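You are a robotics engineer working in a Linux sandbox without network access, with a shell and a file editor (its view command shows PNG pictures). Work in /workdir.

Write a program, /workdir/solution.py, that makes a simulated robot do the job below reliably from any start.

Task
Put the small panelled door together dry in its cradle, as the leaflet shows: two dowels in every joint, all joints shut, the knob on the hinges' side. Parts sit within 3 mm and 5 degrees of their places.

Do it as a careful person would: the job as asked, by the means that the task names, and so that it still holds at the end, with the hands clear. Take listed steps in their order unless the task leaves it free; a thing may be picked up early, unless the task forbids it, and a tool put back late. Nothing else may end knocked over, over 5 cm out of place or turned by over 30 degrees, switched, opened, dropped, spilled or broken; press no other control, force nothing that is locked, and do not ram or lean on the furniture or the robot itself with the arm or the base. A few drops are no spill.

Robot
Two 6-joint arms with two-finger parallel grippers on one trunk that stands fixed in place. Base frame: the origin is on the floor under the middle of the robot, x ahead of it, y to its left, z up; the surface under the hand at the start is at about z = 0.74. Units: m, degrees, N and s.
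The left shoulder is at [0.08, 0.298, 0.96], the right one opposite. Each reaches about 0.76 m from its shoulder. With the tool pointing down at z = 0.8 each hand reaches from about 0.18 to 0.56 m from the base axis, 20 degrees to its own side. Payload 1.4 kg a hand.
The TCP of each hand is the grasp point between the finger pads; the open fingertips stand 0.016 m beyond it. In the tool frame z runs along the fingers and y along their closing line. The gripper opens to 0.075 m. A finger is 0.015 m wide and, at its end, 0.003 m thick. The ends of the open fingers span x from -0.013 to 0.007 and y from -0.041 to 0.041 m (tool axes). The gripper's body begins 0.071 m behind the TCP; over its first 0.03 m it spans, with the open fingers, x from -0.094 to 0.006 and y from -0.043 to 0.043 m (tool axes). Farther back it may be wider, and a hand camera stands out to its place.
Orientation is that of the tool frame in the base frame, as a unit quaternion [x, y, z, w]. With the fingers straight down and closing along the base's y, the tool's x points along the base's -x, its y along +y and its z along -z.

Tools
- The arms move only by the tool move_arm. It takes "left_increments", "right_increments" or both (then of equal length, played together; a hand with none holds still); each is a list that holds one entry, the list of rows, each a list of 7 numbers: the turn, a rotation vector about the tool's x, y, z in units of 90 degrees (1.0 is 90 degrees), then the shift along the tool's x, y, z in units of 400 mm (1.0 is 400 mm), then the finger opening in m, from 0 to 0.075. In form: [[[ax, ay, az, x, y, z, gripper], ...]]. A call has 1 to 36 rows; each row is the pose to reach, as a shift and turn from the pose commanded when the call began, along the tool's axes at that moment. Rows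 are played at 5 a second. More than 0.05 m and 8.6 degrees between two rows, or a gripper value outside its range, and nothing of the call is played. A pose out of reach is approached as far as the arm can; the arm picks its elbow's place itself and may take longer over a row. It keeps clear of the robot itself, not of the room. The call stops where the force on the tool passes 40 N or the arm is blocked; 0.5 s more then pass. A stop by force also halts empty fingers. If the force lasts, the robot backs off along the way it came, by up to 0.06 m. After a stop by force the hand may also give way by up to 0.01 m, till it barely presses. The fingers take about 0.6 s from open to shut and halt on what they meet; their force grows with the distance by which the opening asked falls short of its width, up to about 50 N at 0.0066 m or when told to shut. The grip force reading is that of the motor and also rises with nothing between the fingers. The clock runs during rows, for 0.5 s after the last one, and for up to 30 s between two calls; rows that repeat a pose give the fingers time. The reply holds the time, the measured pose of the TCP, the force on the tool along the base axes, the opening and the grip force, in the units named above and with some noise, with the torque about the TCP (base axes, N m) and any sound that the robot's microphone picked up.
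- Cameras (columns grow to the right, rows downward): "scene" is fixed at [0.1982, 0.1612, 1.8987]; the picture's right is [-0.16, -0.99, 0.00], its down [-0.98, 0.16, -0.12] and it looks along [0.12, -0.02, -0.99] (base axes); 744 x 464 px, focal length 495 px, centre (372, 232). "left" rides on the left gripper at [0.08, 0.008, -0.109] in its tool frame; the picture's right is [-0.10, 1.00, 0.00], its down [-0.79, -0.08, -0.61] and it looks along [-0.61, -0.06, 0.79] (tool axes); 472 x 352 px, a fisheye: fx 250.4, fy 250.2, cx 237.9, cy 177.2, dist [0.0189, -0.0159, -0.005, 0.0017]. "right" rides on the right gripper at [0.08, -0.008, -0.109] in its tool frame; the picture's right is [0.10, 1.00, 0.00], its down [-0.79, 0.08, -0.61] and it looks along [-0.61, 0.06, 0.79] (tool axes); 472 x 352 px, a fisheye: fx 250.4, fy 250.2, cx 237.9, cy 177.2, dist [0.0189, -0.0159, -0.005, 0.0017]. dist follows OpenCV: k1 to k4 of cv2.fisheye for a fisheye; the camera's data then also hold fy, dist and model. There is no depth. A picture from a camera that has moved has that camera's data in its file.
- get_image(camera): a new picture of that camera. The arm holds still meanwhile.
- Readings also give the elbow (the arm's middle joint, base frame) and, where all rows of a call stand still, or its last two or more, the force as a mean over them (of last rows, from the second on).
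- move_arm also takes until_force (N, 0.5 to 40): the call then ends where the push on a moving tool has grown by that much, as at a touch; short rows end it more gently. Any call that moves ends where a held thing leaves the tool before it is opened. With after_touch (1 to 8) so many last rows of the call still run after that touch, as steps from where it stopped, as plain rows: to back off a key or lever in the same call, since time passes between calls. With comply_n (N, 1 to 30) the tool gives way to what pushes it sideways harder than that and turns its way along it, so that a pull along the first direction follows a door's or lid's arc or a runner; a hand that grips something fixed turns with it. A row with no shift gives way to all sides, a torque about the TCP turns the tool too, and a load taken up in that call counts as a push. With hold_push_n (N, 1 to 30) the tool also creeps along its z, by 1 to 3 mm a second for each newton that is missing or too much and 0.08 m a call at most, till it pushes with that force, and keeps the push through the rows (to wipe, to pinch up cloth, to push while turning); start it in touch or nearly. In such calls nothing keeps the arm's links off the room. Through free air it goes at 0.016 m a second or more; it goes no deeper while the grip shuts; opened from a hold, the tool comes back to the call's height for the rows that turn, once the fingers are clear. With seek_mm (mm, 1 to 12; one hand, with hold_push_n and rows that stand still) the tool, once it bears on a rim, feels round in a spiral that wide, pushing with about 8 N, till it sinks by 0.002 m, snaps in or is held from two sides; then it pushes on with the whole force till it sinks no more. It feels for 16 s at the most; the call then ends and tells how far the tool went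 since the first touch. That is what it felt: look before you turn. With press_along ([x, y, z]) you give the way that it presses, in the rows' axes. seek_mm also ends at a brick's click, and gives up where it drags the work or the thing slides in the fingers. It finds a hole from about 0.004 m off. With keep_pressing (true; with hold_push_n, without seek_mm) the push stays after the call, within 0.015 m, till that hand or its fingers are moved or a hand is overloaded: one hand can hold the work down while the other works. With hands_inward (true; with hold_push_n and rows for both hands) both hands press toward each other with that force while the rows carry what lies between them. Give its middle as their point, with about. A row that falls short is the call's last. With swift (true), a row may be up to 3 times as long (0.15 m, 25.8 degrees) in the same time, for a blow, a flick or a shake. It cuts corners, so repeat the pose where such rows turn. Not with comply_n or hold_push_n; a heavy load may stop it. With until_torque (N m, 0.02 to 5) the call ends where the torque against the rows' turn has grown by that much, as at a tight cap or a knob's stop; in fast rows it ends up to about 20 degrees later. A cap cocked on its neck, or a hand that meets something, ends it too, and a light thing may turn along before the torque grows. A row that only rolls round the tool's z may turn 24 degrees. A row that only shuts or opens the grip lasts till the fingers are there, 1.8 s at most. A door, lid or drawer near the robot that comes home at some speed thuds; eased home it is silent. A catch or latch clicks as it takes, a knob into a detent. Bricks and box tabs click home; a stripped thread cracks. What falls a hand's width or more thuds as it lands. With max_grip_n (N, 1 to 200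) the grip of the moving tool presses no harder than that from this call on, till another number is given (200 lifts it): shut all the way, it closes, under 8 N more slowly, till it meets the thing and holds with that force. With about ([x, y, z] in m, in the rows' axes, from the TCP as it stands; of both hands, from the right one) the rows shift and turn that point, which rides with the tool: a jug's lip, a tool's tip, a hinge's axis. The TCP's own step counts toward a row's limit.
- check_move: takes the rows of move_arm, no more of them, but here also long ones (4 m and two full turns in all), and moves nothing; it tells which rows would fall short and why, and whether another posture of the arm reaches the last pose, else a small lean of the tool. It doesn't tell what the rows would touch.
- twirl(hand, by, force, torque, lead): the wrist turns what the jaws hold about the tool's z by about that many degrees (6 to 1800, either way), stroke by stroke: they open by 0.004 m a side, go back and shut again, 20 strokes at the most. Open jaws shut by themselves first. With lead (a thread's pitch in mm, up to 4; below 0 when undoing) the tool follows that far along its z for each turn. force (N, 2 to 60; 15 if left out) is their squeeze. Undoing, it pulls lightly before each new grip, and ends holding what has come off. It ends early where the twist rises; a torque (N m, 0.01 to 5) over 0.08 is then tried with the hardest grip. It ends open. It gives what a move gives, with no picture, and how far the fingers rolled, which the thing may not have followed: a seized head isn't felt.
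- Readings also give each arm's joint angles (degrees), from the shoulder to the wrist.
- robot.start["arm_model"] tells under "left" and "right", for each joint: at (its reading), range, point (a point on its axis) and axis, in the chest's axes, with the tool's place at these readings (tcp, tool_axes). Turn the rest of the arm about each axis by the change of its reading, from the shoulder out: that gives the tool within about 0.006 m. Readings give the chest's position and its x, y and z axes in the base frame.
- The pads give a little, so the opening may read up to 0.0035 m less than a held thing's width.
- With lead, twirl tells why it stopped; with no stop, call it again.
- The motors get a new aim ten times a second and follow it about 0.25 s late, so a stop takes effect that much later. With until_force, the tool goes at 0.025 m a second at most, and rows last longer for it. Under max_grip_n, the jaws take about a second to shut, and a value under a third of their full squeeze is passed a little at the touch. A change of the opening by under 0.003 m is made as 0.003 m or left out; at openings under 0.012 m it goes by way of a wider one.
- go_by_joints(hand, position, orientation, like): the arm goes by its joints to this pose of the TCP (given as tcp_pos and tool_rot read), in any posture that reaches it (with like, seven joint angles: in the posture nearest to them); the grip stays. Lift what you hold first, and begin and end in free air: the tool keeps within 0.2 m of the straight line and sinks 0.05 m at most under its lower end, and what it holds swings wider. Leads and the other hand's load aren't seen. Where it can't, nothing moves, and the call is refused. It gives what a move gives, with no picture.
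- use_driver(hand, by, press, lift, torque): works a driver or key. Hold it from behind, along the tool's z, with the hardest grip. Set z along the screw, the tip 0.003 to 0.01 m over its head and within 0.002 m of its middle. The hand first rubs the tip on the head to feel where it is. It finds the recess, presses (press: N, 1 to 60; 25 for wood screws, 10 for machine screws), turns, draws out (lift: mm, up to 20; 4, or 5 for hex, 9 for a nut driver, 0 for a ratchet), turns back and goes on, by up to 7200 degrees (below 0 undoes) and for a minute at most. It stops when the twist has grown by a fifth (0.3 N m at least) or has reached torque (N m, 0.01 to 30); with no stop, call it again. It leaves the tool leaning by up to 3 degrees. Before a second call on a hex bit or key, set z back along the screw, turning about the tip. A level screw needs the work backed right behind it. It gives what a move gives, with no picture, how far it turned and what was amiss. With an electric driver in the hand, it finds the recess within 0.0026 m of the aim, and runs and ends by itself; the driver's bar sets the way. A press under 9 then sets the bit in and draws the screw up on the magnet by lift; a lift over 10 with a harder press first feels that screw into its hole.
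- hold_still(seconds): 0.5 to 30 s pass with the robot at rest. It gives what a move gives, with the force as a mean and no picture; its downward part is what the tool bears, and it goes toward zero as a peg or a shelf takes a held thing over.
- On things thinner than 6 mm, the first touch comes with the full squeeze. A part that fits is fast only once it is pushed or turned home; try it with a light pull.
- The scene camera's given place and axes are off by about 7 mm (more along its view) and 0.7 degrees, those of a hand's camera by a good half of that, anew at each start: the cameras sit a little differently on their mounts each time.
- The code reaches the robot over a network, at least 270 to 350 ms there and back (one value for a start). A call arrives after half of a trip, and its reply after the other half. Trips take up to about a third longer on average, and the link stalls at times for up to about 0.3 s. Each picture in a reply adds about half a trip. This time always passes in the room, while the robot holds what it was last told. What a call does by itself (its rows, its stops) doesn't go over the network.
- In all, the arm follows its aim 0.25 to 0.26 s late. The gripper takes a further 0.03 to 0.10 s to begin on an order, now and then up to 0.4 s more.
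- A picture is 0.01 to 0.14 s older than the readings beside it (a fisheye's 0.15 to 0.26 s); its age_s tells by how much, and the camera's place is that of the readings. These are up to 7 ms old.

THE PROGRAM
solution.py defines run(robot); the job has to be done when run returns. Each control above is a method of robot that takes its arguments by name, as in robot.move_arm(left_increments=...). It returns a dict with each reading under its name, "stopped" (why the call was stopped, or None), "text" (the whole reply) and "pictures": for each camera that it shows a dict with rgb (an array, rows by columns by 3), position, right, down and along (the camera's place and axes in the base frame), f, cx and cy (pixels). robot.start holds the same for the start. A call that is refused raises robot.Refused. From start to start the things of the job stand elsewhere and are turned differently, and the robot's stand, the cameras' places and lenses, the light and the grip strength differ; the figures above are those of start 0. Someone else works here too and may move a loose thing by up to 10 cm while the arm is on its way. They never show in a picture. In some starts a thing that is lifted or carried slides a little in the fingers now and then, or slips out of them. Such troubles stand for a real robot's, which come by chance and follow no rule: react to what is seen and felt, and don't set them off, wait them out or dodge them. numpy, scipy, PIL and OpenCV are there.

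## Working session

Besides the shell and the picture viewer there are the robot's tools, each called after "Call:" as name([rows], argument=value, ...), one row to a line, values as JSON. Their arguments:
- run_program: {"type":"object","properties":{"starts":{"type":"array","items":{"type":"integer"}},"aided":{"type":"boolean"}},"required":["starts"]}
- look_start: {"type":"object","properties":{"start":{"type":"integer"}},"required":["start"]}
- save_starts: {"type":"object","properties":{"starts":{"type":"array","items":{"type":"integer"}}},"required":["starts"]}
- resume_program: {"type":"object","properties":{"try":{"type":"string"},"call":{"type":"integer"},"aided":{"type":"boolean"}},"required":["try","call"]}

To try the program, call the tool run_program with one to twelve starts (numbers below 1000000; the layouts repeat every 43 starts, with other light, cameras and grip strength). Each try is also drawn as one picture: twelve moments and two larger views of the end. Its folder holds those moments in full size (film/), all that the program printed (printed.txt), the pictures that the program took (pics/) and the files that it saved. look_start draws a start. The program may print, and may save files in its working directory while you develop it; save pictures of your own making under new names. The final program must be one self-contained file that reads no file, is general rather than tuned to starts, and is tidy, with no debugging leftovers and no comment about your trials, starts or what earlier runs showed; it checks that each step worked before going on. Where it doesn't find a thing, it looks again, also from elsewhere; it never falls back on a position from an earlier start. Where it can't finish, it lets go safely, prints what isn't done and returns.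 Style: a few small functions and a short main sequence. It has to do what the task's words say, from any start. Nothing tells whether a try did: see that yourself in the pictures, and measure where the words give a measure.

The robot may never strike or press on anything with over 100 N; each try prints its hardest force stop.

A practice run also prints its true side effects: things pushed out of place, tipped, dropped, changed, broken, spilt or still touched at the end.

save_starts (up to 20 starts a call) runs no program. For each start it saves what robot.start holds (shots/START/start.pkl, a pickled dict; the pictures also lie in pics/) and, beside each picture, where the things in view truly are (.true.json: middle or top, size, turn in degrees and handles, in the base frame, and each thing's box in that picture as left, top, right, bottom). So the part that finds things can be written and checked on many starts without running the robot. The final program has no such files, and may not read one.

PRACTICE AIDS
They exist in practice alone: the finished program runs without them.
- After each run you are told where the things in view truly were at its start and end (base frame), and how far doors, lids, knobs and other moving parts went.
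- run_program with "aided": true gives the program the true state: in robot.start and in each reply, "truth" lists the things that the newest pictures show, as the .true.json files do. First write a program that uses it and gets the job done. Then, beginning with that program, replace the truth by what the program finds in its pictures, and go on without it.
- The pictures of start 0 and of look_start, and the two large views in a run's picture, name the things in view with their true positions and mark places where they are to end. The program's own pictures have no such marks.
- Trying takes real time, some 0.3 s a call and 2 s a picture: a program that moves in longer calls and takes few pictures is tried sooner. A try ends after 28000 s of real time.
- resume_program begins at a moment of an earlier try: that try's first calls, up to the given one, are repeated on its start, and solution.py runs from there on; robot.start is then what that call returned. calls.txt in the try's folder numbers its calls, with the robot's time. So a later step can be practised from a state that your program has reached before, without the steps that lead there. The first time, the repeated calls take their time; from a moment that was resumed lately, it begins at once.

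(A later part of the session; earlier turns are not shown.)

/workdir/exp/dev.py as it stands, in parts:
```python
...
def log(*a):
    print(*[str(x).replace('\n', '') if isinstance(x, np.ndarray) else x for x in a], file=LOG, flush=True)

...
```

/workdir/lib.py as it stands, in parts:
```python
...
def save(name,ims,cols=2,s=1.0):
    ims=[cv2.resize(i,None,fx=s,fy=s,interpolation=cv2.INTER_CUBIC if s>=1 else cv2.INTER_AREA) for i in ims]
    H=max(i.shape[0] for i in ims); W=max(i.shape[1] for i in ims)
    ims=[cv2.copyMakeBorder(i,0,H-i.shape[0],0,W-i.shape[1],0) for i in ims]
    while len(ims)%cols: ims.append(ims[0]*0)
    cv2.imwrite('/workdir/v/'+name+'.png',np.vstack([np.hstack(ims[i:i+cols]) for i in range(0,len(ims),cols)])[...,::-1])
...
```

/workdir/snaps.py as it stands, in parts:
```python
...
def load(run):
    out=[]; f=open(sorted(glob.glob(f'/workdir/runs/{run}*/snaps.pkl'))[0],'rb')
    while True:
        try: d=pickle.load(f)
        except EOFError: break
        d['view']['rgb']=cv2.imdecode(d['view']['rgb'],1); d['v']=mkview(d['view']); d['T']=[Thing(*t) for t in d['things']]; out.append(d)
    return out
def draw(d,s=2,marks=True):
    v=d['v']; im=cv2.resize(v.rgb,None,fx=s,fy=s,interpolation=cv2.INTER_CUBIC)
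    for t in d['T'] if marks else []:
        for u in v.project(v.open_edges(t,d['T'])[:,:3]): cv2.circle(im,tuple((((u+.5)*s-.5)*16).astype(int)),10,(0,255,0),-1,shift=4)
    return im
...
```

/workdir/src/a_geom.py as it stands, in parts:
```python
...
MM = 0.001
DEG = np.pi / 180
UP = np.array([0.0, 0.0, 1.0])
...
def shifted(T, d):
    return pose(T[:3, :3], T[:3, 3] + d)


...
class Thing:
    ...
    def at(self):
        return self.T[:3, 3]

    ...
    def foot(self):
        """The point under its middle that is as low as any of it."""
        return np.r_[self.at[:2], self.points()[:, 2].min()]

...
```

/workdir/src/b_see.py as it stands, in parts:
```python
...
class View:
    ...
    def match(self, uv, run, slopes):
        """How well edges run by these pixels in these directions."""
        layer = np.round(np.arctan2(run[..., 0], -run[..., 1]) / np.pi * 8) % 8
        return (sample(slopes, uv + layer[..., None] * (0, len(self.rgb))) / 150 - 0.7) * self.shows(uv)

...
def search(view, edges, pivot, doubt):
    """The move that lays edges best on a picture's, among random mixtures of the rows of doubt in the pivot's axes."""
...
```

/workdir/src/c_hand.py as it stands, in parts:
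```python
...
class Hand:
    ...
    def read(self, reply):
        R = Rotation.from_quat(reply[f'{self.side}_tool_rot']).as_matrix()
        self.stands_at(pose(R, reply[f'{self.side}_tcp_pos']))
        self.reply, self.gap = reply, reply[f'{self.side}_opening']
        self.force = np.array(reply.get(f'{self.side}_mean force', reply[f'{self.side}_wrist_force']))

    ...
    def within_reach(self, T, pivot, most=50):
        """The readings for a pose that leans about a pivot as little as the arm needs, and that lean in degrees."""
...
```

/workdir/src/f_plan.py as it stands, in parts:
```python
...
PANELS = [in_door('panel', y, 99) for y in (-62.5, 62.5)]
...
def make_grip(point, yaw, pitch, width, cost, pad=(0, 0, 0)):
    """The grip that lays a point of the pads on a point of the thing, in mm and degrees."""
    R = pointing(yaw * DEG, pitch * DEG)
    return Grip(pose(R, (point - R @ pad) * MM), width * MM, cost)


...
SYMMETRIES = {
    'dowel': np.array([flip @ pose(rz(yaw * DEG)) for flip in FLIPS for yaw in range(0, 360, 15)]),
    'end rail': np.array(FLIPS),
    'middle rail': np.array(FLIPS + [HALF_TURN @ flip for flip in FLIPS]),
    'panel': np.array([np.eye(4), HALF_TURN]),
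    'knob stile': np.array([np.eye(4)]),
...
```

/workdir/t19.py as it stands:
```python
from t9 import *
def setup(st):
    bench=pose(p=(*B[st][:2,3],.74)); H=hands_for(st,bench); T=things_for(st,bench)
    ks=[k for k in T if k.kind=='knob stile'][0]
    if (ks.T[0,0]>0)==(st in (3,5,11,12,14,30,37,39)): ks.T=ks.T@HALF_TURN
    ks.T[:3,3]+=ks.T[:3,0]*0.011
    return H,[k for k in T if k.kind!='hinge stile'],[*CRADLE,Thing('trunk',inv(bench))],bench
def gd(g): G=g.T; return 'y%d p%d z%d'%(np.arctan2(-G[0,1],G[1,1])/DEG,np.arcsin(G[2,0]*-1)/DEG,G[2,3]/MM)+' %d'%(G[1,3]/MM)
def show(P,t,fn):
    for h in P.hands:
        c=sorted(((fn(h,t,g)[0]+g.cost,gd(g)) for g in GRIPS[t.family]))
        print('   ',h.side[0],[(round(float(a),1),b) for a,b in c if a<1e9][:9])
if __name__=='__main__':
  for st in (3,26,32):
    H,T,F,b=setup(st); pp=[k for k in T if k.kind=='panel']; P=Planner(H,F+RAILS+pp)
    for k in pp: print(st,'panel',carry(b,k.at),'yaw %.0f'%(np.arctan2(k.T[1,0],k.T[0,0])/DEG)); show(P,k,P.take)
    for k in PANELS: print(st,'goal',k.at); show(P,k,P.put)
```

```bash
cd /workdir && cat pf.py; for s in 52 69 79 81 75 54; do echo "### $s"; python pf.py 042_start$s | cut -c1-230 | head -24; done
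```

```text
import sys,re
txt=open(f'runs/{sys.argv[1]}/log.txt').read()
for blk in re.split(r'\n(?=(?:AGAIN )?MOVE)',txt)[1:]:
    L=blk.split('\n')
    if 'panel' not in L[0] or (len(sys.argv)>2 and '@'+sys.argv[2]+' ' not in L[0]): continue
    print(L[0][5:150]); row=[]
    for l in L[1:]:
        if l.startswith(('== check','TROUBLE')): break
        if l.startswith('  feed'):
            m=re.match(r'  feed (\S+) \[(.*?)\]',l); p=[float(x) for x in m[2].split()]; row.append('%.0f:(%.1f %.1f %.0f)'%(float(m[1]),*p))
        elif l.startswith(('  SLID','  shut')) or (l.startswith('  seat') and '-s' in sys.argv):
            print('  ',l)
        elif row and 'steer' not in l: print('    ',' '.join(row[:9]),'...' if len(row)>9 else '',row[-1] if len(row)>9 else ''); row=[]
    if row: print('    ',' '.join(row[:9]),'...' if len(row)>9 else '',row[-1] if len(row)>9 else '')
### 52
@465 left panel [-101.1  209.    66.2] yaw -87 pitch -40 -> [  0.  -62.5  99. ] yaw 90 pitch -40 cost 11.6
     shut 4.2 [-0.9 -0.4  0.1  0.  -0.1  0. ]
     SLID [-0.  -0.   0.2 -0.1 -0.5  0. ] 0.67
     0:(0.1 1.1 0) 2:(-0.7 1.2 -1) 4:(0.2 1.7 -0) 4:(-0.1 0.3 -1) 6:(-0.0 -0.2 0) 6:(1.1 -0.2 3) 8:(0.5 -0.4 2) 10:(-0.4 -0.2 1) 12:(-0.4 -0.9 3) ... 95:(-0.0 0.1 9)
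@511 left panel [-108.4  329.    65.9] yaw 93 pitch 24 -> [ 0.  62.5 99. ] yaw -90 pitch 24 cost 11.9
     shut 4.2 [-0.3  0.4 -0.5 -0.1  0.2  0.1]
     0:(-0.5 1.1 -3) 2:(1.3 0.8 2) 4:(0.7 -0.9 2) 4:(-1.0 -2.1 2) 6:(-0.8 -1.5 -0) 6:(-0.3 -0.9 -1) 8:(-0.3 -0.8 0) 10:(-0.6 0.3 0) 12:(-0.3 1.2 1) ... 121:(0.8 -0.1 7)
### 69
@462 left panel [-70.9 297.1  66.1] yaw -99 pitch -40 -> [  0.  -62.5  99. ] yaw 90 pitch -40 cost 12.9
     shut 4.0 [-0.8  0.4 -0.5  0.1  0.1  0. ]
     0:(1.5 0.4 3) 2:(2.6 -0.5 3) 4:(2.1 0.7 4) 4:(3.5 1.1 5) 6:(2.3 0.8 5)  
     0:(-0.2 0.4 -1) 2:(0.6 -0.2 3) 4:(0.4 1.5 2) 4:(-0.3 0.7 -1) 6:(-0.6 0.6 -3) 6:(-0.7 -0.6 -1) 8:(-0.3 -0.5 -1) 10:(-0.3 -0.8 1) 12:(0.4 -1.2 3) ... 95:(0.5 0.2 2)
@529 left panel [-52.1 415.   65.8] yaw 80 pitch 24 -> [ 0.  62.5 99. ] yaw -90 pitch 24 cost 11.2
     shut 4.0 [ 0.1  0.3 -2.2  0.  -0.1  0.1]
     0:(-0.1 2.0 -1) 2:(1.0 0.1 2) 4:(-0.1 -1.1 -1) 4:(-0.5 -2.4 -4) 6:(-0.3 -1.1 -2) 6:(-0.1 -0.3 -1) 8:(0.5 -0.4 4) 10:(-0.0 -0.3 -3) 12:(0.2 -0.3 -0) ... 19:(0.0 -0.2 7)
     SLID [-0.   0.   0.1 -0.1  0.4  0.2] 0.69
     0:(-0.6 1.0 -1) 2:(0.5 0.2 0) 4:(0.3 -0.6 -0) 4:(-0.1 -1.2 -0) 6:(-1.4 -1.3 -2) 6:(0.1 -0.8 1) 8:(0.3 -0.3 2) 10:(0.5 -0.7 1) 12:(0.7 -0.1 2) ... 26:(-0.7 1.0 6)
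     0:(-0.2 0.6 -0) 2:(0.3 0.7 3) 4:(-0.4 -0.8 2) 4:(-0.7 -2.0 -2) 6:(0.8 -0.6 0) 6:(0.0 -0.1 1) 8:(0.6 -0.1 1) 10:(0.6 -0.2 3) 12:(0.8 -0.4 5) ... 14:(1.8 0.1 6)
     0:(0.6 -0.2 1) 2:(-0.4 0.0 1) 4:(-0.3 -1.6 0) 4:(0.6 -1.1 1) 6:(0.5 -0.8 1) 6:(0.4 -0.7 -2) 8:(0.4 -0.2 0) 10:(-0.2 -0.2 0) 12:(0.1 0.1 2) ... 19:(-0.0 -0.4 7)
     0:(-0.6 0.2 -3) 2:(-0.7 0.0 2) 4:(-0.3 -1.4 3) 4:(0.5 -2.2 1) 6:(-0.5 -1.2 -5) 6:(1.2 -1.4 4) 8:(0.2 -0.4 1) 10:(0.8 -0.5 -2) 12:(1.2 -0.3 1) ... 19:(0.5 1.8 6)
     0:(0.7 0.5 0) 2:(0.9 -0.5 3) 4:(-0.7 -1.8 0) 4:(0.1 -2.3 1) 6:(0.4 -1.3 -5) 6:(0.6 -1.5 -1) 8:(0.3 -0.6 -0) 10:(-0.1 -0.6 -0) 12:(0.4 0.3 2) ... 19:(0.6 -0.5 6)
     0:(0.1 1.0 1) 2:(1.5 0.7 2) 4:(0.4 -1.2 -1) 4:(-1.0 -1.8 -2) 6:(-1.1 -2.0 -1) 6:(-1.4 -1.9 -4) 8:(-0.6 -1.0 -2) 10:(-0.1 -0.5 0) 12:(0.0 1.3 1) ... 26:(-0.2 0.6 11)
     0:(-0.2 -0.4 1) 2:(-0.1 -0.3 2) 4:(-1.0 -1.4 -4) 4:(0.3 -3.1 1) 6:(0.4 -0.2 2) 6:(0.4 -0.2 1) 8:(0.5 -0.4 0) 10:(0.3 -0.3 2) 12:(0.3 -0.4 2) ... 26:(0.0 -0.1 12)
     0:(-0.4 0.9 -4) 2:(-0.4 0.9 -2) 4:(1.1 -0.7 3) 4:(0.1 -1.9 -1) 6:(0.7 -1.5 1) 6:(0.5 -1.2 2) 8:(-0.2 -1.2 -0) 10:(0.4 -0.8 -3) 12:(0.6 -0.7 -1) ... 26:(0.5 -0.6 13)
@873 left panel [-54.7 419.4  66.6] yaw 80 pitch 26 -> [ 0.  62.5 99. ] yaw -90 pitch 24 cost 11.2
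     shut 4.0 [ 0.1  1.   0.4  0.2 -0.3  0.1]
     SLID [-0.3  0.4 -4.6  0.5  3.9  0.6] 0.49
     0:(0.0 0.5 0) 2:(0.5 -0.1 2) 4:(0.3 -1.3 0) 4:(0.8 -1.7 2) 6:(-0.0 -1.6 -2) 6:(-0.7 -0.7 -2) 8:(-0.4 0.3 -0) 10:(0.1 0.4 1) 12:(0.7 1.6 2) ... 26:(2.8 -0.4 7)
     SLID [-0.2 -0.1  2.7  0.2  2.2  0.1] 0.51
     0:(0.4 0.3 0) 2:(-0.7 0.4 -2) 4:(-1.2 -0.7 -3) 4:(-0.7 -0.1 -1) 6:(-0.4 0.4 3) 6:(-0.1 0.1 4) 8:(-1.3 0.4 1) 10:(0.2 0.1 1) 12:(1.3 0.2 0) ... 19:(4.0 1.6 7)
     SLID [-0.1 -0.2  1.6  0.2  1.6 -0.1] 0.56
     0:(-0.5 -0.3 0) 2:(-0.5 -0.4 -2) 4:(-0.5 -1.0 -0) 4:(-1.0 -0.4 -2) 6:(-1.3 -0.2 -2) 6:(-1.4 -0.2 -1) 8:(0.4 0.2 3) 10:(1.6 0.4 4) 12:(0.6 1.4 3) ... 19:(2.6 1.8 8)
### 79
@525 left panel [-183.9  171.6   66.6] yaw -90 pitch -40 -> [  0.  -62.5  99. ] yaw 90 pitch -40 cost 12.5
     shut 4.0 [ 0.3 -0.5 -1.2  0.1  0.  -0. ]
     0:(0.5 0.3 0) 2:(0.8 0.1 2) 4:(0.4 0.0 3) 4:(0.0 0.8 -2) 6:(0.1 0.3 -1) 6:(0.2 0.3 -0) 8:(0.4 0.3 0) 10:(0.5 0.2 2) 12:(-0.3 -1.6 3) ... 85:(0.8 -1.7 14)
     SLID [ 0.1 -0.2 -4.2 -0.  -0.3  0. ] 0.69
     SLID [ 0.4 -0.   1.6 -0.8 -0.2  0.1] 0.7
     0:(0.6 -0.6 4) 2:(2.1 -2.9 6)  
     SLID [ 0.3  0.3  1.3  0.6  0.  -0.1] 0.74
     0:(1.4 -1.2 5) 2:(1.9 -1.7 6)  
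     SLID [ 0.3 -0.1  1.  -0.8  0.2  0.1] 0.74
     0:(1.8 -1.6 5)  
     0:(0.2 -1.2 4) 2:(0.5 -1.0 6)  
     SLID [-0.4 -0.3 -7.6 -0.3 -0.9  0.2] 0.69
     0:(-0.2 -1.0 2) 2:(0.7 -1.9 4) 4:(0.4 -0.8 5) 4:(2.9 -1.4 6)  
     0:(-0.1 0.1 2) 2:(1.7 -0.1 4) 4:(3.0 0.4 6)  
     SLID [-0.1 -0.   0.1 -0.4 -0.5  0. ] 0.77
     0:(1.2 0.1 2) 2:(1.2 -0.2 3) 4:(1.9 0.7 5) 4:(2.5 0.1 5) 6:(2.4 -0.6 6)  
     0:(0.5 -0.0 2) 2:(1.1 -0.3 3) 4:(2.2 -0.7 4) 4:(2.1 0.3 5)  
### 81
@534 left panel [-149.2  230.6   66.2] yaw -106 pitch -40 -> [  0.  -62.5  99. ] yaw 90 pitch -40 cost 14.2
     shut 4.1 [ 0.4 -0.  -0.1  0.  -0.1 -0.1]
     0:(0.3 1.3 -2) 2:(0.2 1.0 -2) 4:(-0.8 1.0 -1) 4:(-0.4 1.2 -3) 6:(1.7 -0.5 3) 6:(0.1 -0.6 2) 8:(0.1 -0.6 1) 10:(0.1 -0.9 3) 12:(-0.1 -0.7 2) ... 95:(-0.1 -0.0 5)
@582 left panel [-115.1  345.6   65.9] yaw 73 pitch 24 -> [ 0.  62.5 99. ] yaw -90 pitch 24 cost 12.8
     shut 4.1 [-0.5  0.6 -1.9 -0.1  0.   0.2]
     0:(-1.0 0.0 -2) 2:(0.1 0.1 0) 4:(-0.1 -0.8 3) 4:(0.4 -0.5 4) 6:(0.6 0.1 0) 6:(0.9 0.4 1) 8:(0.9 0.3 0) 10:(1.0 0.4 2) 12:(0.6 -0.7 3) ... 19:(0.0 -1.4 10)
     0:(-0.2 1.1 -2) 2:(-0.2 1.0 -0) 4:(0.6 -0.5 3) 4:(0.2 -1.9 -1) 6:(-0.2 -1.9 1) 6:(0.4 -1.0 2) 8:(1.1 -1.2 0) 10:(0.9 -1.9 2) 12:(0.3 -2.1 4) ... 19:(0.6 -0.5 10)
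     0:(1.4 1.3 2) 2:(-0.6 0.5 -1) 4:(0.0 -0.8 1) 4:(0.3 -1.8 1) 6:(0.0 -1.7 2) 6:(0.5 -1.1 1) 8:(1.6 -1.0 -0) 10:(1.4 -0.4 1) 12:(1.7 -0.2 4) ... 19:(3.7 0.9 12)
     0:(1.1 1.6 1) 2:(0.1 0.8 -2) 4:(0.3 -0.6 -0) 4:(0.0 -2.3 1) 6:(-0.3 -2.2 -1) 6:(-0.3 -1.2 -1) 8:(-0.2 -0.8 0) 10:(0.5 -0.3 2) 12:(0.6 -0.2 4) ... 19:(-0.1 -0.3 10)
     0:(-0.2 0.8 -1) 2:(0.2 0.6 1) 4:(-0.8 -0.8 -1) 4:(-1.0 -2.1 -2) 6:(-0.3 -2.0 -0) 6:(0.4 -0.9 1) 8:(1.0 -0.7 0) 10:(0.8 -1.0 2) 12:(0.7 -0.4 3) ... 19:(0.3 -0.5 10)
     0:(0.1 0.5 -1) 2:(2.0 0.1 3) 4:(2.9 -1.3 4) 4:(2.4 -2.8 6)  
     0:(0.5 1.5 1) 2:(1.4 1.2 0) 4:(0.2 -0.3 -3) 4:(-0.4 -1.8 -3) 6:(0.8 -1.4 -1) 6:(-0.3 -1.0 -1) 8:(-0.3 -1.0 0) 10:(0.0 -0.5 2) 12:(0.3 -0.6 4) ... 19:(0.2 -0.1 10)
     0:(0.6 0.5 1) 2:(1.0 0.5 1) 4:(-0.3 -1.8 -0) 4:(0.6 -0.1 2) 6:(0.1 -0.3 -2) 6:(-0.0 -0.2 -0) 8:(1.1 -0.8 1) 10:(0.9 -0.4 1) 12:(1.2 -0.3 4) ... 14:(1.8 -0.6 6)
     0:(-0.2 1.0 2) 2:(0.3 0.2 2) 4:(0.8 -1.0 1) 4:(-0.2 -2.3 -3) 6:(-0.4 -2.1 2) 6:(0.4 -1.8 0) 8:(0.2 -1.2 1) 10:(-0.0 -1.0 2) 12:(0.3 -0.9 4) ... 14:(0.1 0.2 6)
### 75
@505 right panel [-200.7  172.    66.4] yaw 78 pitch 32 -> [  0.  -62.5  99. ] yaw 90 pitch 32 cost 11.9
     shut 4.0 [ 0.2 -0.3 -1.8  0.1 -0.1 -0.2]
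     0:(0.2 -0.1 -1) 2:(-1.4 0.4 -2) 4:(0.4 2.1 2) 4:(-1.2 2.8 0) 6:(1.7 1.4 6)  
     0:(2.2 -0.4 4) 2:(-1.1 -0.4 -3) 4:(-0.8 1.0 -1) 4:(0.5 2.3 3) 6:(0.0 1.6 3) 6:(-0.3 1.7 1) 8:(-0.5 1.7 3) 10:(-0.4 2.0 5) 12:(1.2 2.3 6)  
     0:(-3.3 -0.7 -4) 2:(-0.3 -0.0 -0) 4:(-0.6 1.5 0) 4:(-0.2 2.5 4) 6:(0.4 1.1 4) 6:(0.3 0.8 1) 8:(0.9 0.5 1) 10:(1.0 0.7 3) 12:(1.0 0.6 4) ... 14:(1.6 -0.1 7)
     0:(0.4 0.2 -2) 2:(0.5 0.1 2) 4:(-0.9 1.5 1) 4:(0.3 2.7 2) 6:(0.5 1.1 2) 6:(0.1 0.4 -0) 8:(0.1 0.4 1) 10:(0.6 0.4 3) 12:(0.9 -0.1 5) ... 14:(1.0 -0.2 6)
     SLID [ 0.2 -0.4 -3.6  0.3 -3.1 -0.1] 0.76
     0:(-0.2 -1.4 -5) 2:(1.1 -1.4 -0) 4:(0.2 0.1 2) 4:(-0.3 1.2 -2) 6:(-0.9 0.6 -2) 6:(1.3 0.7 3) 8:(-0.4 0.7 0) 10:(0.1 0.6 3) 12:(0.9 0.7 4) ... 14:(0.4 0.5 6)
     SLID [ 0.1 -0.2 -1.5  0.2 -1.  -0.2] 0.75
     0:(-0.3 -1.6 -1) 2:(-0.0 -0.7 2) 4:(-0.2 2.0 1) 4:(-1.5 3.2 -0) 6:(0.1 0.9 -2) 6:(0.1 0.9 -1) 8:(0.4 1.0 -2) 10:(1.0 -0.3 3) 12:(0.6 -0.1 0) ... 19:(0.3 1.4 6)
     SLID [-0.2 -0.3 -4.8  0.   0.4 -0.2] 0.74
     0:(0.5 -1.1 -1) 2:(0.4 -1.2 -2) 4:(0.6 0.5 2) 4:(-0.3 0.7 -1) 6:(-0.5 0.9 -2) 6:(-0.2 1.2 -2) 8:(1.1 0.9 4) 10:(-0.8 0.6 -2) 12:(0.9 -0.2 4) ... 26:(-0.4 0.9 12)
     0:(1.1 -2.4 -3) 2:(1.3 -1.7 -3) 4:(0.3 -0.2 -2) 4:(0.9 1.3 4) 6:(0.5 1.6 2) 6:(-1.0 1.7 -2) 8:(0.1 1.9 -2) 10:(0.5 1.4 2) 12:(0.2 1.5 0) ... 26:(-0.5 -0.2 10)
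     0:(-1.2 -0.7 -0) 2:(0.3 -0.4 3) 4:(-0.3 1.2 -1) 4:(0.7 1.9 1) 6:(-0.1 0.5 -0) 6:(0.6 0.8 3) 8:(-0.4 1.2 -1) 10:(-0.1 1.0 1) 12:(0.1 0.5 3) ... 14:(1.5 0.4 6)
@834 right panel [-201.2  172.3   66. ] yaw 78 pitch 32 -> [  0.  -62.5  99. ] yaw 90 pitch 32 cost 11.9
     shut 4.0 [-0.   0.3  0.5 -0.1 -0.   0.1]
     0:(-0.1 0.4 -3) 2:(0.5 1.1 -0) 4:(-0.1 2.0 -0) 4:(-0.9 3.3 -1) 6:(0.9 0.2 3) 6:(0.8 0.2 -1) 8:(0.3 -0.3 -1) 10:(-0.1 -0.1 -2) 12:(-0.0 -0.2 -2) ... 121:(0.5 -0.5 4)
@883 left panel [-176.6  289.1   66.2] yaw -102 pitch -40 -> [ 0.  62.5 99. ] yaw 90 pitch -40 cost 18.1
     shut 4.0 [-0.2  0.5 -0.7  0.2 -0.   0.2]
     0:(0.6 0.5 -2) 2:(2.6 -0.3 3) 4:(2.4 0.3 5) 4:(0.8 0.0 2) 6:(2.6 -0.9 6)  
     0:(2.8 -0.9 7)  
     0:(-0.5 -0.1 -3) 2:(2.5 0.8 4) 4:(2.8 1.8 6)  
     0:(3.1 -3.2 7)  
     0:(1.1 -0.2 6)  
### 54
@438 left panel [-152.9  328.    66.5] yaw 117 pitch -32 -> [  0.  -62.5  99. ] yaw 90 pitch -32 cost 11.2
     shut 4.0 [-0.  -0.   0.3 -0.  -0.2  0.2]
@630 left panel [-151.1  328.3   65.7] yaw -64 pitch 32 -> [  0.  -62.5  99. ] yaw -90 pitch 32 cost 10.8
     shut 4.0 [-0.1 -0.2 -1.2 -0.1  0.1  0.1]
     SLID [ 0.1  0.4 -3.7  0.2 -1.4 -0.1] 0.73
     0:(-0.1 0.3 0) 2:(0.6 0.0 0) 4:(-0.5 -0.3 -0) 4:(0.3 -0.2 -0) 6:(0.3 -0.2 1) 6:(0.9 0.1 -0) 8:(1.0 -0.3 0) 10:(1.1 -1.5 4) 12:(0.5 -0.5 4) ... 121:(0.9 -0.4 6)
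@680 left panel [-98.1 220.8  66.5] yaw -64 pitch 24 -> [ 0.  62.5 99. ] yaw -90 pitch 24 cost 7.2
     shut 4.0 [-0.1 -0.1 -0.6  0.1 -0.2 -0. ]
     SLID [-0.4 -0.2 -3.4  0.4  3.6 -0.3] 0.65
     0:(0.1 0.1 -0) 2:(0.7 -0.1 0) 4:(0.3 -0.4 -1) 4:(0.2 -0.4 0) 6:(0.6 -0.2 2) 6:(0.2 -0.1 1) 8:(1.0 -0.5 1) 10:(0.6 0.2 -0) 12:(0.1 0.4 2) ... 121:(1.4 -1.3 5)
```

```bash
cd /workdir && cat snaps.py; grep -n "MOVE @582" -A48 runs/042_start81/log.txt | grep -v "route\|steer" | cut -c1-150
```

```text
from lib import *
def load(run):
    out=[]; f=open(sorted(glob.glob(f'/workdir/runs/{run}*/snaps.pkl'))[0],'rb')
    while True:
        try: d=pickle.load(f)
        except EOFError: break
        d['view']['rgb']=cv2.imdecode(d['view']['rgb'],1); d['v']=mkview(d['view']); d['T']=[Thing(*t) for t in d['things']]; out.append(d)
    return out
def draw(d,s=2,marks=True):
    v=d['v']; im=cv2.resize(v.rgb,None,fx=s,fy=s,interpolation=cv2.INTER_CUBIC)
    for t in d['T'] if marks else []:
        for u in v.project(v.open_edges(t,d['T'])[:,:3]): cv2.circle(im,tuple((((u+.5)*s-.5)*16).astype(int)),10,(0,255,0),-1,shift=4)
    return im
if __name__=='__main__':
    S=load(sys.argv[1])
    if len(sys.argv)==2: print([(i,d['tag'],d['call']) for i,d in enumerate(S)])
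    else: save('m',[draw(S[abs(int(k))],2,k[0]!='-')[:480,270:670] for k in sys.argv[2:]],3)
677:MOVE @582 left panel [-115.1  345.6   65.9] yaw 73 pitch 24 -> [ 0.  62.5 99. ] yaw -90 pitch 24 cost 12.8
680-  truth new 586 panel [545.  58. 839.] 90.0 0
681-  hover [-0.6  1.1 -0.1  0.1  0.3 -1.3] 0.57 167
682-  hover [-0.4  1.  -0.2  0.   0.2 -1.4] 0.59 167
694-  shut 4.1 [-0.5  0.6 -1.9 -0.1  0.   0.2]
695-  truth new 601 stand [411. 409. 754.] -108.0 0
696-  load [ 0.7  0.1 -0.2 -0.2 -0.2 -0.2] 0.46 85
698-  load [ 0.  -0.1 -0.2 -0.   0.2  0.3] 0.69 135
700-  locate [ 2.7 -0.7 -1.1 -0.2  0.4 -0.1] 0.81 369
701-  load [ 0.1 -0.   0.   0.1 -0.  -0.1] 0.64 135
702-  seat [ 1.3  0.2 -0. ] 1.0 2
707-  locate [ 1.2 -0.5  0.1 -0.   0.3  0.1] 0.65 356
708-  load [ 0.  -0.1  0.   0.   0.  -0.1] 0.6 135
709-  seat [0.2 0.2 0. ] 0.74 41
714-  feed 0 [-1.   0.  -2.4] [-0.5 -3.1 -0.3]
716-  feed 2 [0.1 0.1 0.4] [-0.5 -3.3  0.1]
718-  feed 3.5 [-0.1 -0.8  2.6] [-0.6 -3.2  0.1]
720-  feed 4.5 [ 0.4 -0.5  3.5] [-0.6 -3.2  0.2]
722-  feed 5.5 [0.6 0.1 0.2] [-0.6 -3.   0.2]
724-  feed 6.5 [0.9 0.4 1.3] [-0.5 -2.6  0.1]
```

```bash
cd /workdir && cat > t34.py <<'EOF'
from snaps import *
S=load(sys.argv[1]); a,b=int(sys.argv[2]),int(sys.argv[3]); sel=[d for d in S if a<=d['call']<=b and d['tag'] in sys.argv[4].split(',')]
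for d in sel:
    print(d['call'],d['tag'],[(t['name'][:8],np.array(t['centre']).round(4).tolist(),t['yaw'],t['tilt']) for t in d['truth'] if 'panel' in t['name'] or 'rail' in t['name']], [(t.at/MM,(Rotation.from_matrix(t.T[:3,:3]).as_euler('xyz')/DEG)) for t in d['T'][-1:]])
save('m',[draw(d,2,m) for d in sel[:2] for m in (0,1)],2)
EOF
OMP_NUM_THREADS=1 python t34.py 042_start81 605 640 goal
```

```text
607 goal [('end rail', [0.545, 0.245, 0.84], -90.0, 0), ('twin-gro', [0.544, 0.12, 0.84], 91.0, 0), ('end rail', [0.545, -0.005, 0.84], 90.0, 0), ('plywood ', [0.534, 0.184, 0.984], 89.0, 11), ('plywood ', [0.545, 0.058, 0.839], 90.0, 0)] [(array([ -8.97,  63.93, 243.34]), array([-6.93, -8.81, -0.02]))]
612 goal [('end rail', [0.545, 0.245, 0.84], -90.0, 0), ('twin-gro', [0.544, 0.12, 0.84], 91.0, 0), ('end rail', [0.545, -0.005, 0.84], 90.0, 0), ('plywood ', [0.537, 0.188, 0.966], 90.0, 10), ('plywood ', [0.545, 0.058, 0.839], 90.0, 0)] [(array([ -7.02,  68.6 , 226.79]), array([-6.43, -7.23,  0.54]))]
633 goal [('end rail', [0.545, 0.245, 0.84], -91.0, 0), ('twin-gro', [0.544, 0.12, 0.84], 91.0, 0), ('end rail', [0.545, -0.005, 0.84], 90.0, 0), ('plywood ', [0.535, 0.186, 0.981], 89.0, 11), ('plywood ', [0.545, 0.058, 0.839], 90.0, 0)] [(array([ -7.87,  65.89, 240.62]), array([-6.94, -8.46, -0.22]))]
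638 goal [('end rail', [0.545, 0.245, 0.84], -91.0, 0), ('twin-gro', [0.544, 0.12, 0.84], 91.0, 0), ('end rail', [0.545, -0.005, 0.84], 90.0, 0), ('plywood ', [0.537, 0.19, 0.967], 90.0, 10), ('plywood ', [0.545, 0.058, 0.839], 90.0, 0)] [(array([ -6.94,  70.15, 228.11]), array([-6.5 , -7.37,  0.43]))]
```

View /workdir/v/m.png

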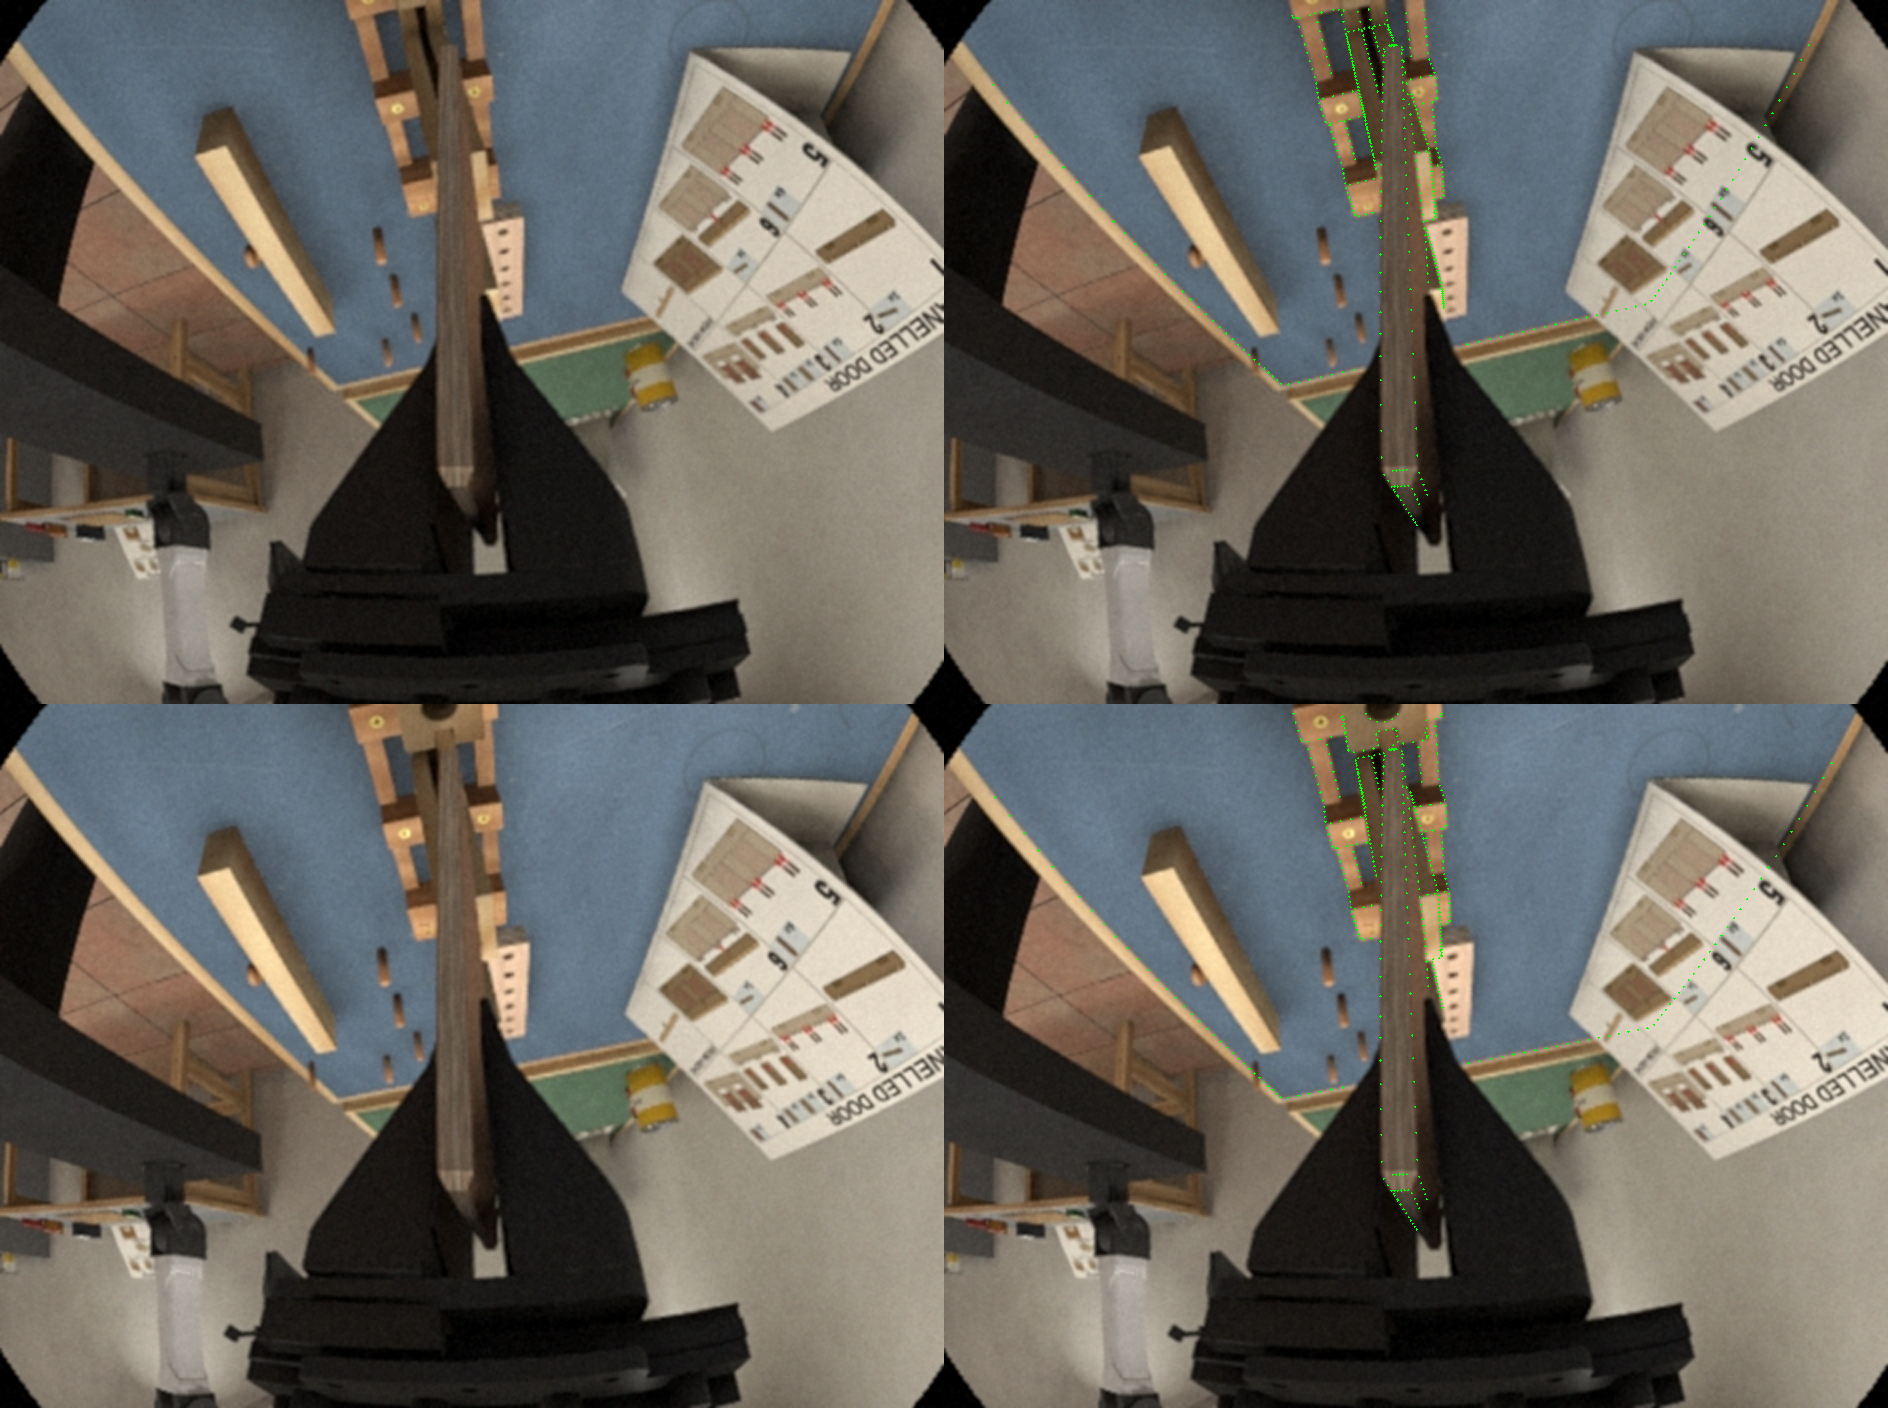

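```bash
cd /workdir && cat > t35.py <<'EOF'
from t19 import *
S=pickle.load(open('shots/0/start.pkl','rb')); print([j['range'] for j in S['arm_model']['left']['joints']] if 'joints' in S['arm_model']['left'] else S['arm_model']['left'])
for st in map(int,sys.argv[1:]):
    H,T,F,b=setup(st); print('##',st,b[:2,3])
    for goal in PANELS:
        for h in H:
            rows=[]
            for d in (15,30,42,55):
                row=[]
                for p in range(-64,65,8):
                    g=make_grip((0,0,60-d),90,p,5,0); best=99
                    for s in SYMMETRIES['panel']:
                        P=shifted(goal.T@s@g.T,.110*UP); q,lean=h.within_reach(P,goal.foot()+.11*UP,15)
                        best=min(best,lean)
                    row.append(' .' if best>15 else '%2.0f'%best)
                rows.append(' '.join(row[:8])+' |'+' '.join(row[8:]))
            if any(c.isdigit() for c in ''.join(rows)): print(round(goal.at[1]*1000),h.side); print('\n'.join('   '+r for r in rows))
EOF
OMP_NUM_THREADS=1 python t35.py 38 32 9 0
```

```text
{'at': [5.32, -0.78, 0.0, 107.27, 73.32, 90.47, 5.4], 'range': [[-148.0, 173.0], [-88.0, 118.0], [0.0, 0.0], [2.0, 175.0], [-88.0, 88.0], [2.0, 178.0], [-118.0, 118.0]], 'point': [[0.06, 0.3, -0.0409], [0.0799, 0.2981, 0.0], [0.0799, 0.2981, 0.0], [0.0763, 0.2985, 0.264], [0.3272, 0.2751, 0.252], [0.3668, 0.2714, 0.1781], [0.3276, 0.2754, 0.1427]], 'axis': [[0.0, 0.0, -1.0], [0.0927, 0.9957, 0.0], [0.0, 0.0, 0.0], [0.0927, 0.9957, 0.0], [0.0927, 0.9957, 0.0], [0.9957, -0.0927, 0.0032], [-0.0039, -0.0078, 1.0]], 'slides': [False, False, False, False, False, False, False], 'tcp': [0.2841, 0.2763, 0.0115], 'tool_axes': [[-1.0, -0.0014, -0.004], [-0.0014, 1.0, 0.0078], [0.0039, 0.0078, -1.0]]}
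## 38 [0.55 0.12]
-62 left
    0  0  0  0  3  6  8 10 |12 15 14 12  9  6  4  1  0
    0  0  0  0  2  4  6  9 |12 14 13 10  8  6  3  0  0
    0  0  0  0  0  4  6  8 |11 14 12 10  7  4  2  0  0
    0  0  0  0  0  2  5  8 |10 13 12  9  6  4  1  0  0
-62 right
    .  .  .  .  .  .  .  . | .  .  .  . 15 12  8  4  0
    .  .  .  .  .  .  .  . | .  .  .  . 14 11  8  4  0
    .  .  .  .  .  .  .  . | .  .  .  . 14 10  6  3  0
    .  .  .  .  .  .  .  . | .  .  .  . 14 10  6  2  0
62 left
    3  2  2  3  4  5  6  8 | 9 10  8  8  6  6  5  4  5
    1  0  1  2  2  4  5  6 | 8  8  8  6  5  4  4  3  3
    0  0  0  0  2  2  4  5 | 6  8  6  5  4  3  2  2  2
    0  0  0  0  0  2  2  4 | 6  6  5  4  3  2  1  0  0
62 right
    .  .  .  .  .  .  .  . | .  .  .  .  .  .  . 14 10
    .  .  .  .  .  .  .  . | .  .  .  .  .  .  . 13  9
    .  .  .  .  .  .  .  . | .  .  .  .  .  .  . 13  8
    .  .  .  .  .  .  .  . | .  .  .  .  .  .  . 13  8
## 32 [ 0.55 -0.09]
-62 left
    .  .  .  .  .  .  .  . | .  .  .  .  .  . 15 11  6
    .  .  .  .  .  .  .  . | .  .  .  .  .  . 14 10  6
    .  .  .  .  .  .  .  . | .  .  .  .  .  . 14 10  6
    .  .  .  .  .  .  .  . | .  .  .  .  .  . 14 10  5
-62 right
    0  0  0  2  3  4  6  7 | 9 10  8  8  6  4  4  2  1
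    0  0  0  0  2  3  4  6 | 8  9  8  6  4  3  2  0  0
    0  0  0  0  0  2  3  5 | 6  8  6  5  4  2  0  0  0
    0  0  0  0  0  0  2  4 | 6  8  6  4  2  1  0  0  0
62 left
    .  .  .  .  6  8  .  . | .  .  .  . 13 10  6  3  0
    .  .  .  .  4  8  .  . | .  .  .  . 12  9  6  2  0
    .  .  .  .  4  7  .  . | .  .  . 15 12  8  4  1  0
    .  .  .  .  3  6  .  . | .  .  . 14 11  8  4  0  0
62 right
    0  0  0  0  3  6  8 11 |14  . 15 12 10  7  4  1  0
    0  0  0  0  2  4  8 10 |12  . 14 12  8  6  3  0  0
    0  0  0  0  1  4  6  9 |12  . 14 11  8  5  2  0  0
    0  0  0  0  0  3  6  8 |12  . 13 10  7  4  1  0  0
## 9 [0.55 0.17]
-62 left
    0  0  0  0  2  4  6  8 |10 12 11  9  7  5  4  1  0
    0  0  0  0  1  3  5  7 | 9 12 10  8  6  4  2  0  0
    0  0  0  0  0  2  4  6 | 8 10  9  7  5  3  1  0  0
    0  0  0  0  0  0  3  5 | 8 10  8  6  4  2  0  0  0
-62 right
    .  .  .  .  .  .  .  . | .  .  .  .  .  . 12  8  4
    .  .  .  .  .  .  .  . | .  .  .  .  . 15 11  7  2
    .  .  .  .  .  .  .  . | .  .  .  .  . 14 10  6  2
    .  .  .  .  .  .  .  . | .  .  .  .  . 14 10  6  1
62 left
   14 10  8  7  6  6  7  8 | 8  9  8  8  8  8  8 10 14
   13  8  6  6  5  6  6  6 | 7  8  7  6  6  6  7  8 12
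   12  7  5  4  4  4  4  5 | 6  6  6  6  5  5  6  8 11
   10  6  4  3  3  3  4  4 | 4  6  4  4  4  4  4  6 10
## 0 [0.51 0.22]
-62 left
    0  0  0  0  0  0  2  4 | 6  6  5  3  2  0  0  0  0
    0  0  0  0  0  0  0  2 | 4  5  4  2  0  0  0  0  0
    0  0  0  0  0  0  0  0 | 2  4  2  0  0  0  0  0  0
    0  0  0  0  0  0  0  0 | 2  2  0  0  0  0  0  0  0
-62 right
    .  .  .  .  .  .  .  . | .  .  .  .  . 14 10  6  2
    .  .  .  .  .  .  .  . | .  .  .  .  . 14 10  5  0
    .  .  .  .  .  .  .  . | .  .  .  .  . 14  9  4  0
    .  .  .  .  .  .  .  . | .  .  .  .  . 13  8  4  0
62 left
    . 13  9  6  6  5  4  4 | 4  5  5  5  6  7 10 13  .
    . 11  7  5  4  3  3  3 | 3  3  4  4  4  6  8 12  .
    . 10  6  4  2  2  2  2 | 2  2  2  2  3  4  6 10  .
    .  8  4  2  1  0  0  0 | 0  0  0  1  2  2  4  8  .
```

```bash
cd /workdir && cat > t36.py <<'EOF'
import sys,re,glob,numpy as np
for d in sorted(glob.glob('runs/04[12]_*')):
    txt=open(d+'/log.txt').read()
    for blk in re.split(r'\n(?=(?:AGAIN )?MOVE)',txt)[1:]:
        L=blk.split('\n')
        if 'panel' not in L[0]: continue
        A=[]
        for l in L[1:]:
            if l.startswith(('== check','TROUBLE')): break
            m=re.match(r'  feed (\S+) \[(.*?)\] \[(.*?)\]',l)
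            if m:
                r=[float(m[1]),*map(float,m[2].split()),*map(float,m[3].split())]
                if r[0]==0: A.append([])
                if A: A[-1].append(r)
        out=[]
        for a in A:
            a=np.array(a); k=np.argmin(abs(a[:,0]-8)); lean=3-a[k,5]
            out.append('%.0f:%s'%(lean,'ok' if a[-1,0]>80 else '%.0f'%(a[-1,0]-a[-1,3])))
        print(d[5:8],d[14:],L[0].split()[2][0],re.search(r'-> \[(.*?)\] yaw (\S+) pitch (\S+)',L[0]).expand(r'\2 \3'),L[0].split('->')[1].split()[2 if '[ ' in L[0].split('->')[1][:3] else 1],' '.join(out))
EOF
python t36.py
```

```text
041 11 l -90 32 -62.5 3:ok
041 11 l -90 32 62.5 4:0 3:ok
041 12 l -90 8 62.5 3:6 3:5 4:6 4:-1 4:6 3:14 3:5 3:ok
041 12 l -90 24 -62.5 3:ok
041 14 r 90 32 -62.5 3:15 3:ok
041 14 l -90 24 62.5 3:6 4:6 3:6 3:ok
041 15 l -90 24 -62.5 3:ok
041 15 l -90 24 62.5 3:ok
041 20 l -90 16 -62.5 3:ok
041 20 l -90 8 62.5 3:ok
041 24 l -90 24 62.5 3:ok
041 24 l -90 24 -62.5 4:6 3:ok
041 29 l -90 32 -62.5 3:ok
041 29 l -90 24 62.5 4:5 4:ok
041 34 l -90 8 62.5 3:5 4:5 4:5 4:-2 4:4 4:4 4:5 4:4
041 34 l -90 8 62.5 4:6 3:5 4:-2 4:-2 4:6 3:ok
041 34 l -90 16 -62.5 4:6 3:ok
041 5 l -90 24 -62.5 3:ok
041 5 l -90 24 62.5 3:ok
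042 52 l 90 -40 -62.5 3:ok
042 52 l -90 24 62.5 4:ok
042 54 l 90 -32 -62.5 
042 54 l -90 32 -62.5 3:ok
042 54 l -90 24 62.5 3:ok
042 58 l -90 24 62.5 3:ok
042 58 l -90 24 -62.5 3:ok
042 64 l -90 16 -62.5 3:ok
042 64 l -90 8 62.5 3:ok
042 67 l -90 16 62.5 3:ok
042 67 l -90 24 -62.5 3:ok
042 69 l 90 -40 -62.5 4:0 3:ok
042 69 l -90 24 62.5 4:12 4:20 4:8 4:12 4:13 4:12 4:15 5:14 4:13
042 69 l -90 24 62.5 4:19 3:12 3:12 3:7 3:8 3:8 3:7 4:4 3:ok
042 75 r 90 32 -62.5 4:-1 4:6 4:7 3:8 5:8 4:12 5:14 4:16 5:8
042 75 r 90 32 -62.5 4:ok
042 75 l 90 -40 62.5 8:-0 8:-7 8:-2 9:-7 8:-6 7:2 6:6 6:12 7:0
042 75 l 90 -40 62.5 7:6 8:-1 7:10 8:-8 7:37
042 77 l -90 8 62.5 3:8 3:ok
042 77 l -90 16 -62.5 3:ok
042 79 l 90 -40 -62.5 3:ok 4:-4 4:-4 4:-5 3:-4 4:-2 4:-2 3:-1 4:-1
042 81 l 90 -40 -62.5 4:ok
042 81 l -90 24 62.5 6:9 5:9 6:6 6:9 6:9 7:-1 6:9 6:8 6:8
```

```bash
cd /workdir
head -c 600 runs/042_start57/calls.txt; echo; sed -n '404,413p' runs/042_start57/calls.txt | cut -c1-260; cat t23.py; ls runs/042_start57 | tr '\n' ' '
```

```text
1 2.0 s go_by_joints
2 4.0 s go_by_joints
3 8.5 s move_arm
4 9.6 s move_arm
5 9.9 s get_image
6 13.9 s move_arm
7 15.0 s move_arm
8 15.4 s get_image
9 17.9 s move_arm
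10 18.9 s move_arm
11 19.3 s get_image
12 22.7 s move_arm
13 23.7 s move_arm
14 24.1 s get_image
15 29.6 s move_arm
16 30.7 s move_arm
17 31.1 s get_image
18 35.4 s move_arm
19 36.4 s move_arm
20 36.8 s get_image
21 39.9 s move_arm
22 40.9 s move_arm
23 41.4 s get_image
24 45.0 s move_arm
25 46.1 s move_arm
26 46.5 s get_image
27 51.0 s move_arm
28 52.2 s move_arm
29 52.6 s get_image
30 56.1 s move_arm
31 57.2 s move_arm
32 57.5 
404 800.4 s move_arm
405 802.6 s move_arm
406 810.6 s move_arm
407 811.9 s move_arm
408 813.4 s move_arm
409 813.7 s get_image
410 815.4 s move_arm
411 816.8 s move_arm
412 818.1 s move_arm
413 820.2 s move_arm
from t19 import *
def job_from(run,call):
    S=pickle.load(open(f'/workdir/runs/{run}/state_{call}.pkl','rb'))
    rb=Rb(); rb.start=pickle.load(open('shots/0/start.pkl','rb')); job=Job(rb)
    for h,d in zip(job.hands,S['hands']):
        h.__dict__.update(d); h.load=d['load'] and Thing(*d['load'])
    job.door+=[min(sum(job.steps,[]),key=lambda g:length(g.at-T[:3,3])) for _,T,*_ in S['door']]; job.loose=[Thing(*t) for t in S['loose']]
    return job
if __name__=='__main__':
    job=job_from('039_start18',897)
    P=Planner(job.hands,job.things)
    for t in job.loose:
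        print(t.kind,t.at/MM,t.T[:3,2],t.T[:3,1])
        if t.kind=='dowel': show(P,t,P.take)
    d=[t for t in job.loose if t.kind=='dowel'][1]
    h=job.hands[1]
    for g in GRIPS['dowel']:
        poses=d.T@SYMMETRIES['dowel']@g.T; q=inverse(inv(h.base)@poses)-h.model[6:12]
        ok=(room(q)>2*DEG)&(poses[:,2,2]<-.4)&(abs(poses[:,2,1])<.4)
        print(gd(g),[(angles_(p),round(P.around(d).gap(h.gripper(p,.02))/MM,1),round(P.around(d).arm_gap(h,h.joints_for(p))/MM)) for p in poses[ok] for angles_ in [lambda T:(round(np.arctan2(-T[0,1],T[1,1])/DEG),round(np.arccos(-T[2,2])/DEG),round(T[2,1]/DEG))]])
calls.txt film film.png log.txt pics printed.txt snaps.pkl solution.py state_114.pkl state_152.pkl state_189.pkl state_247.pkl state_285.pkl state_321.pkl state_368.pkl state_404.pkl state_497.pkl state_597.pkl state_78.pkl 
```

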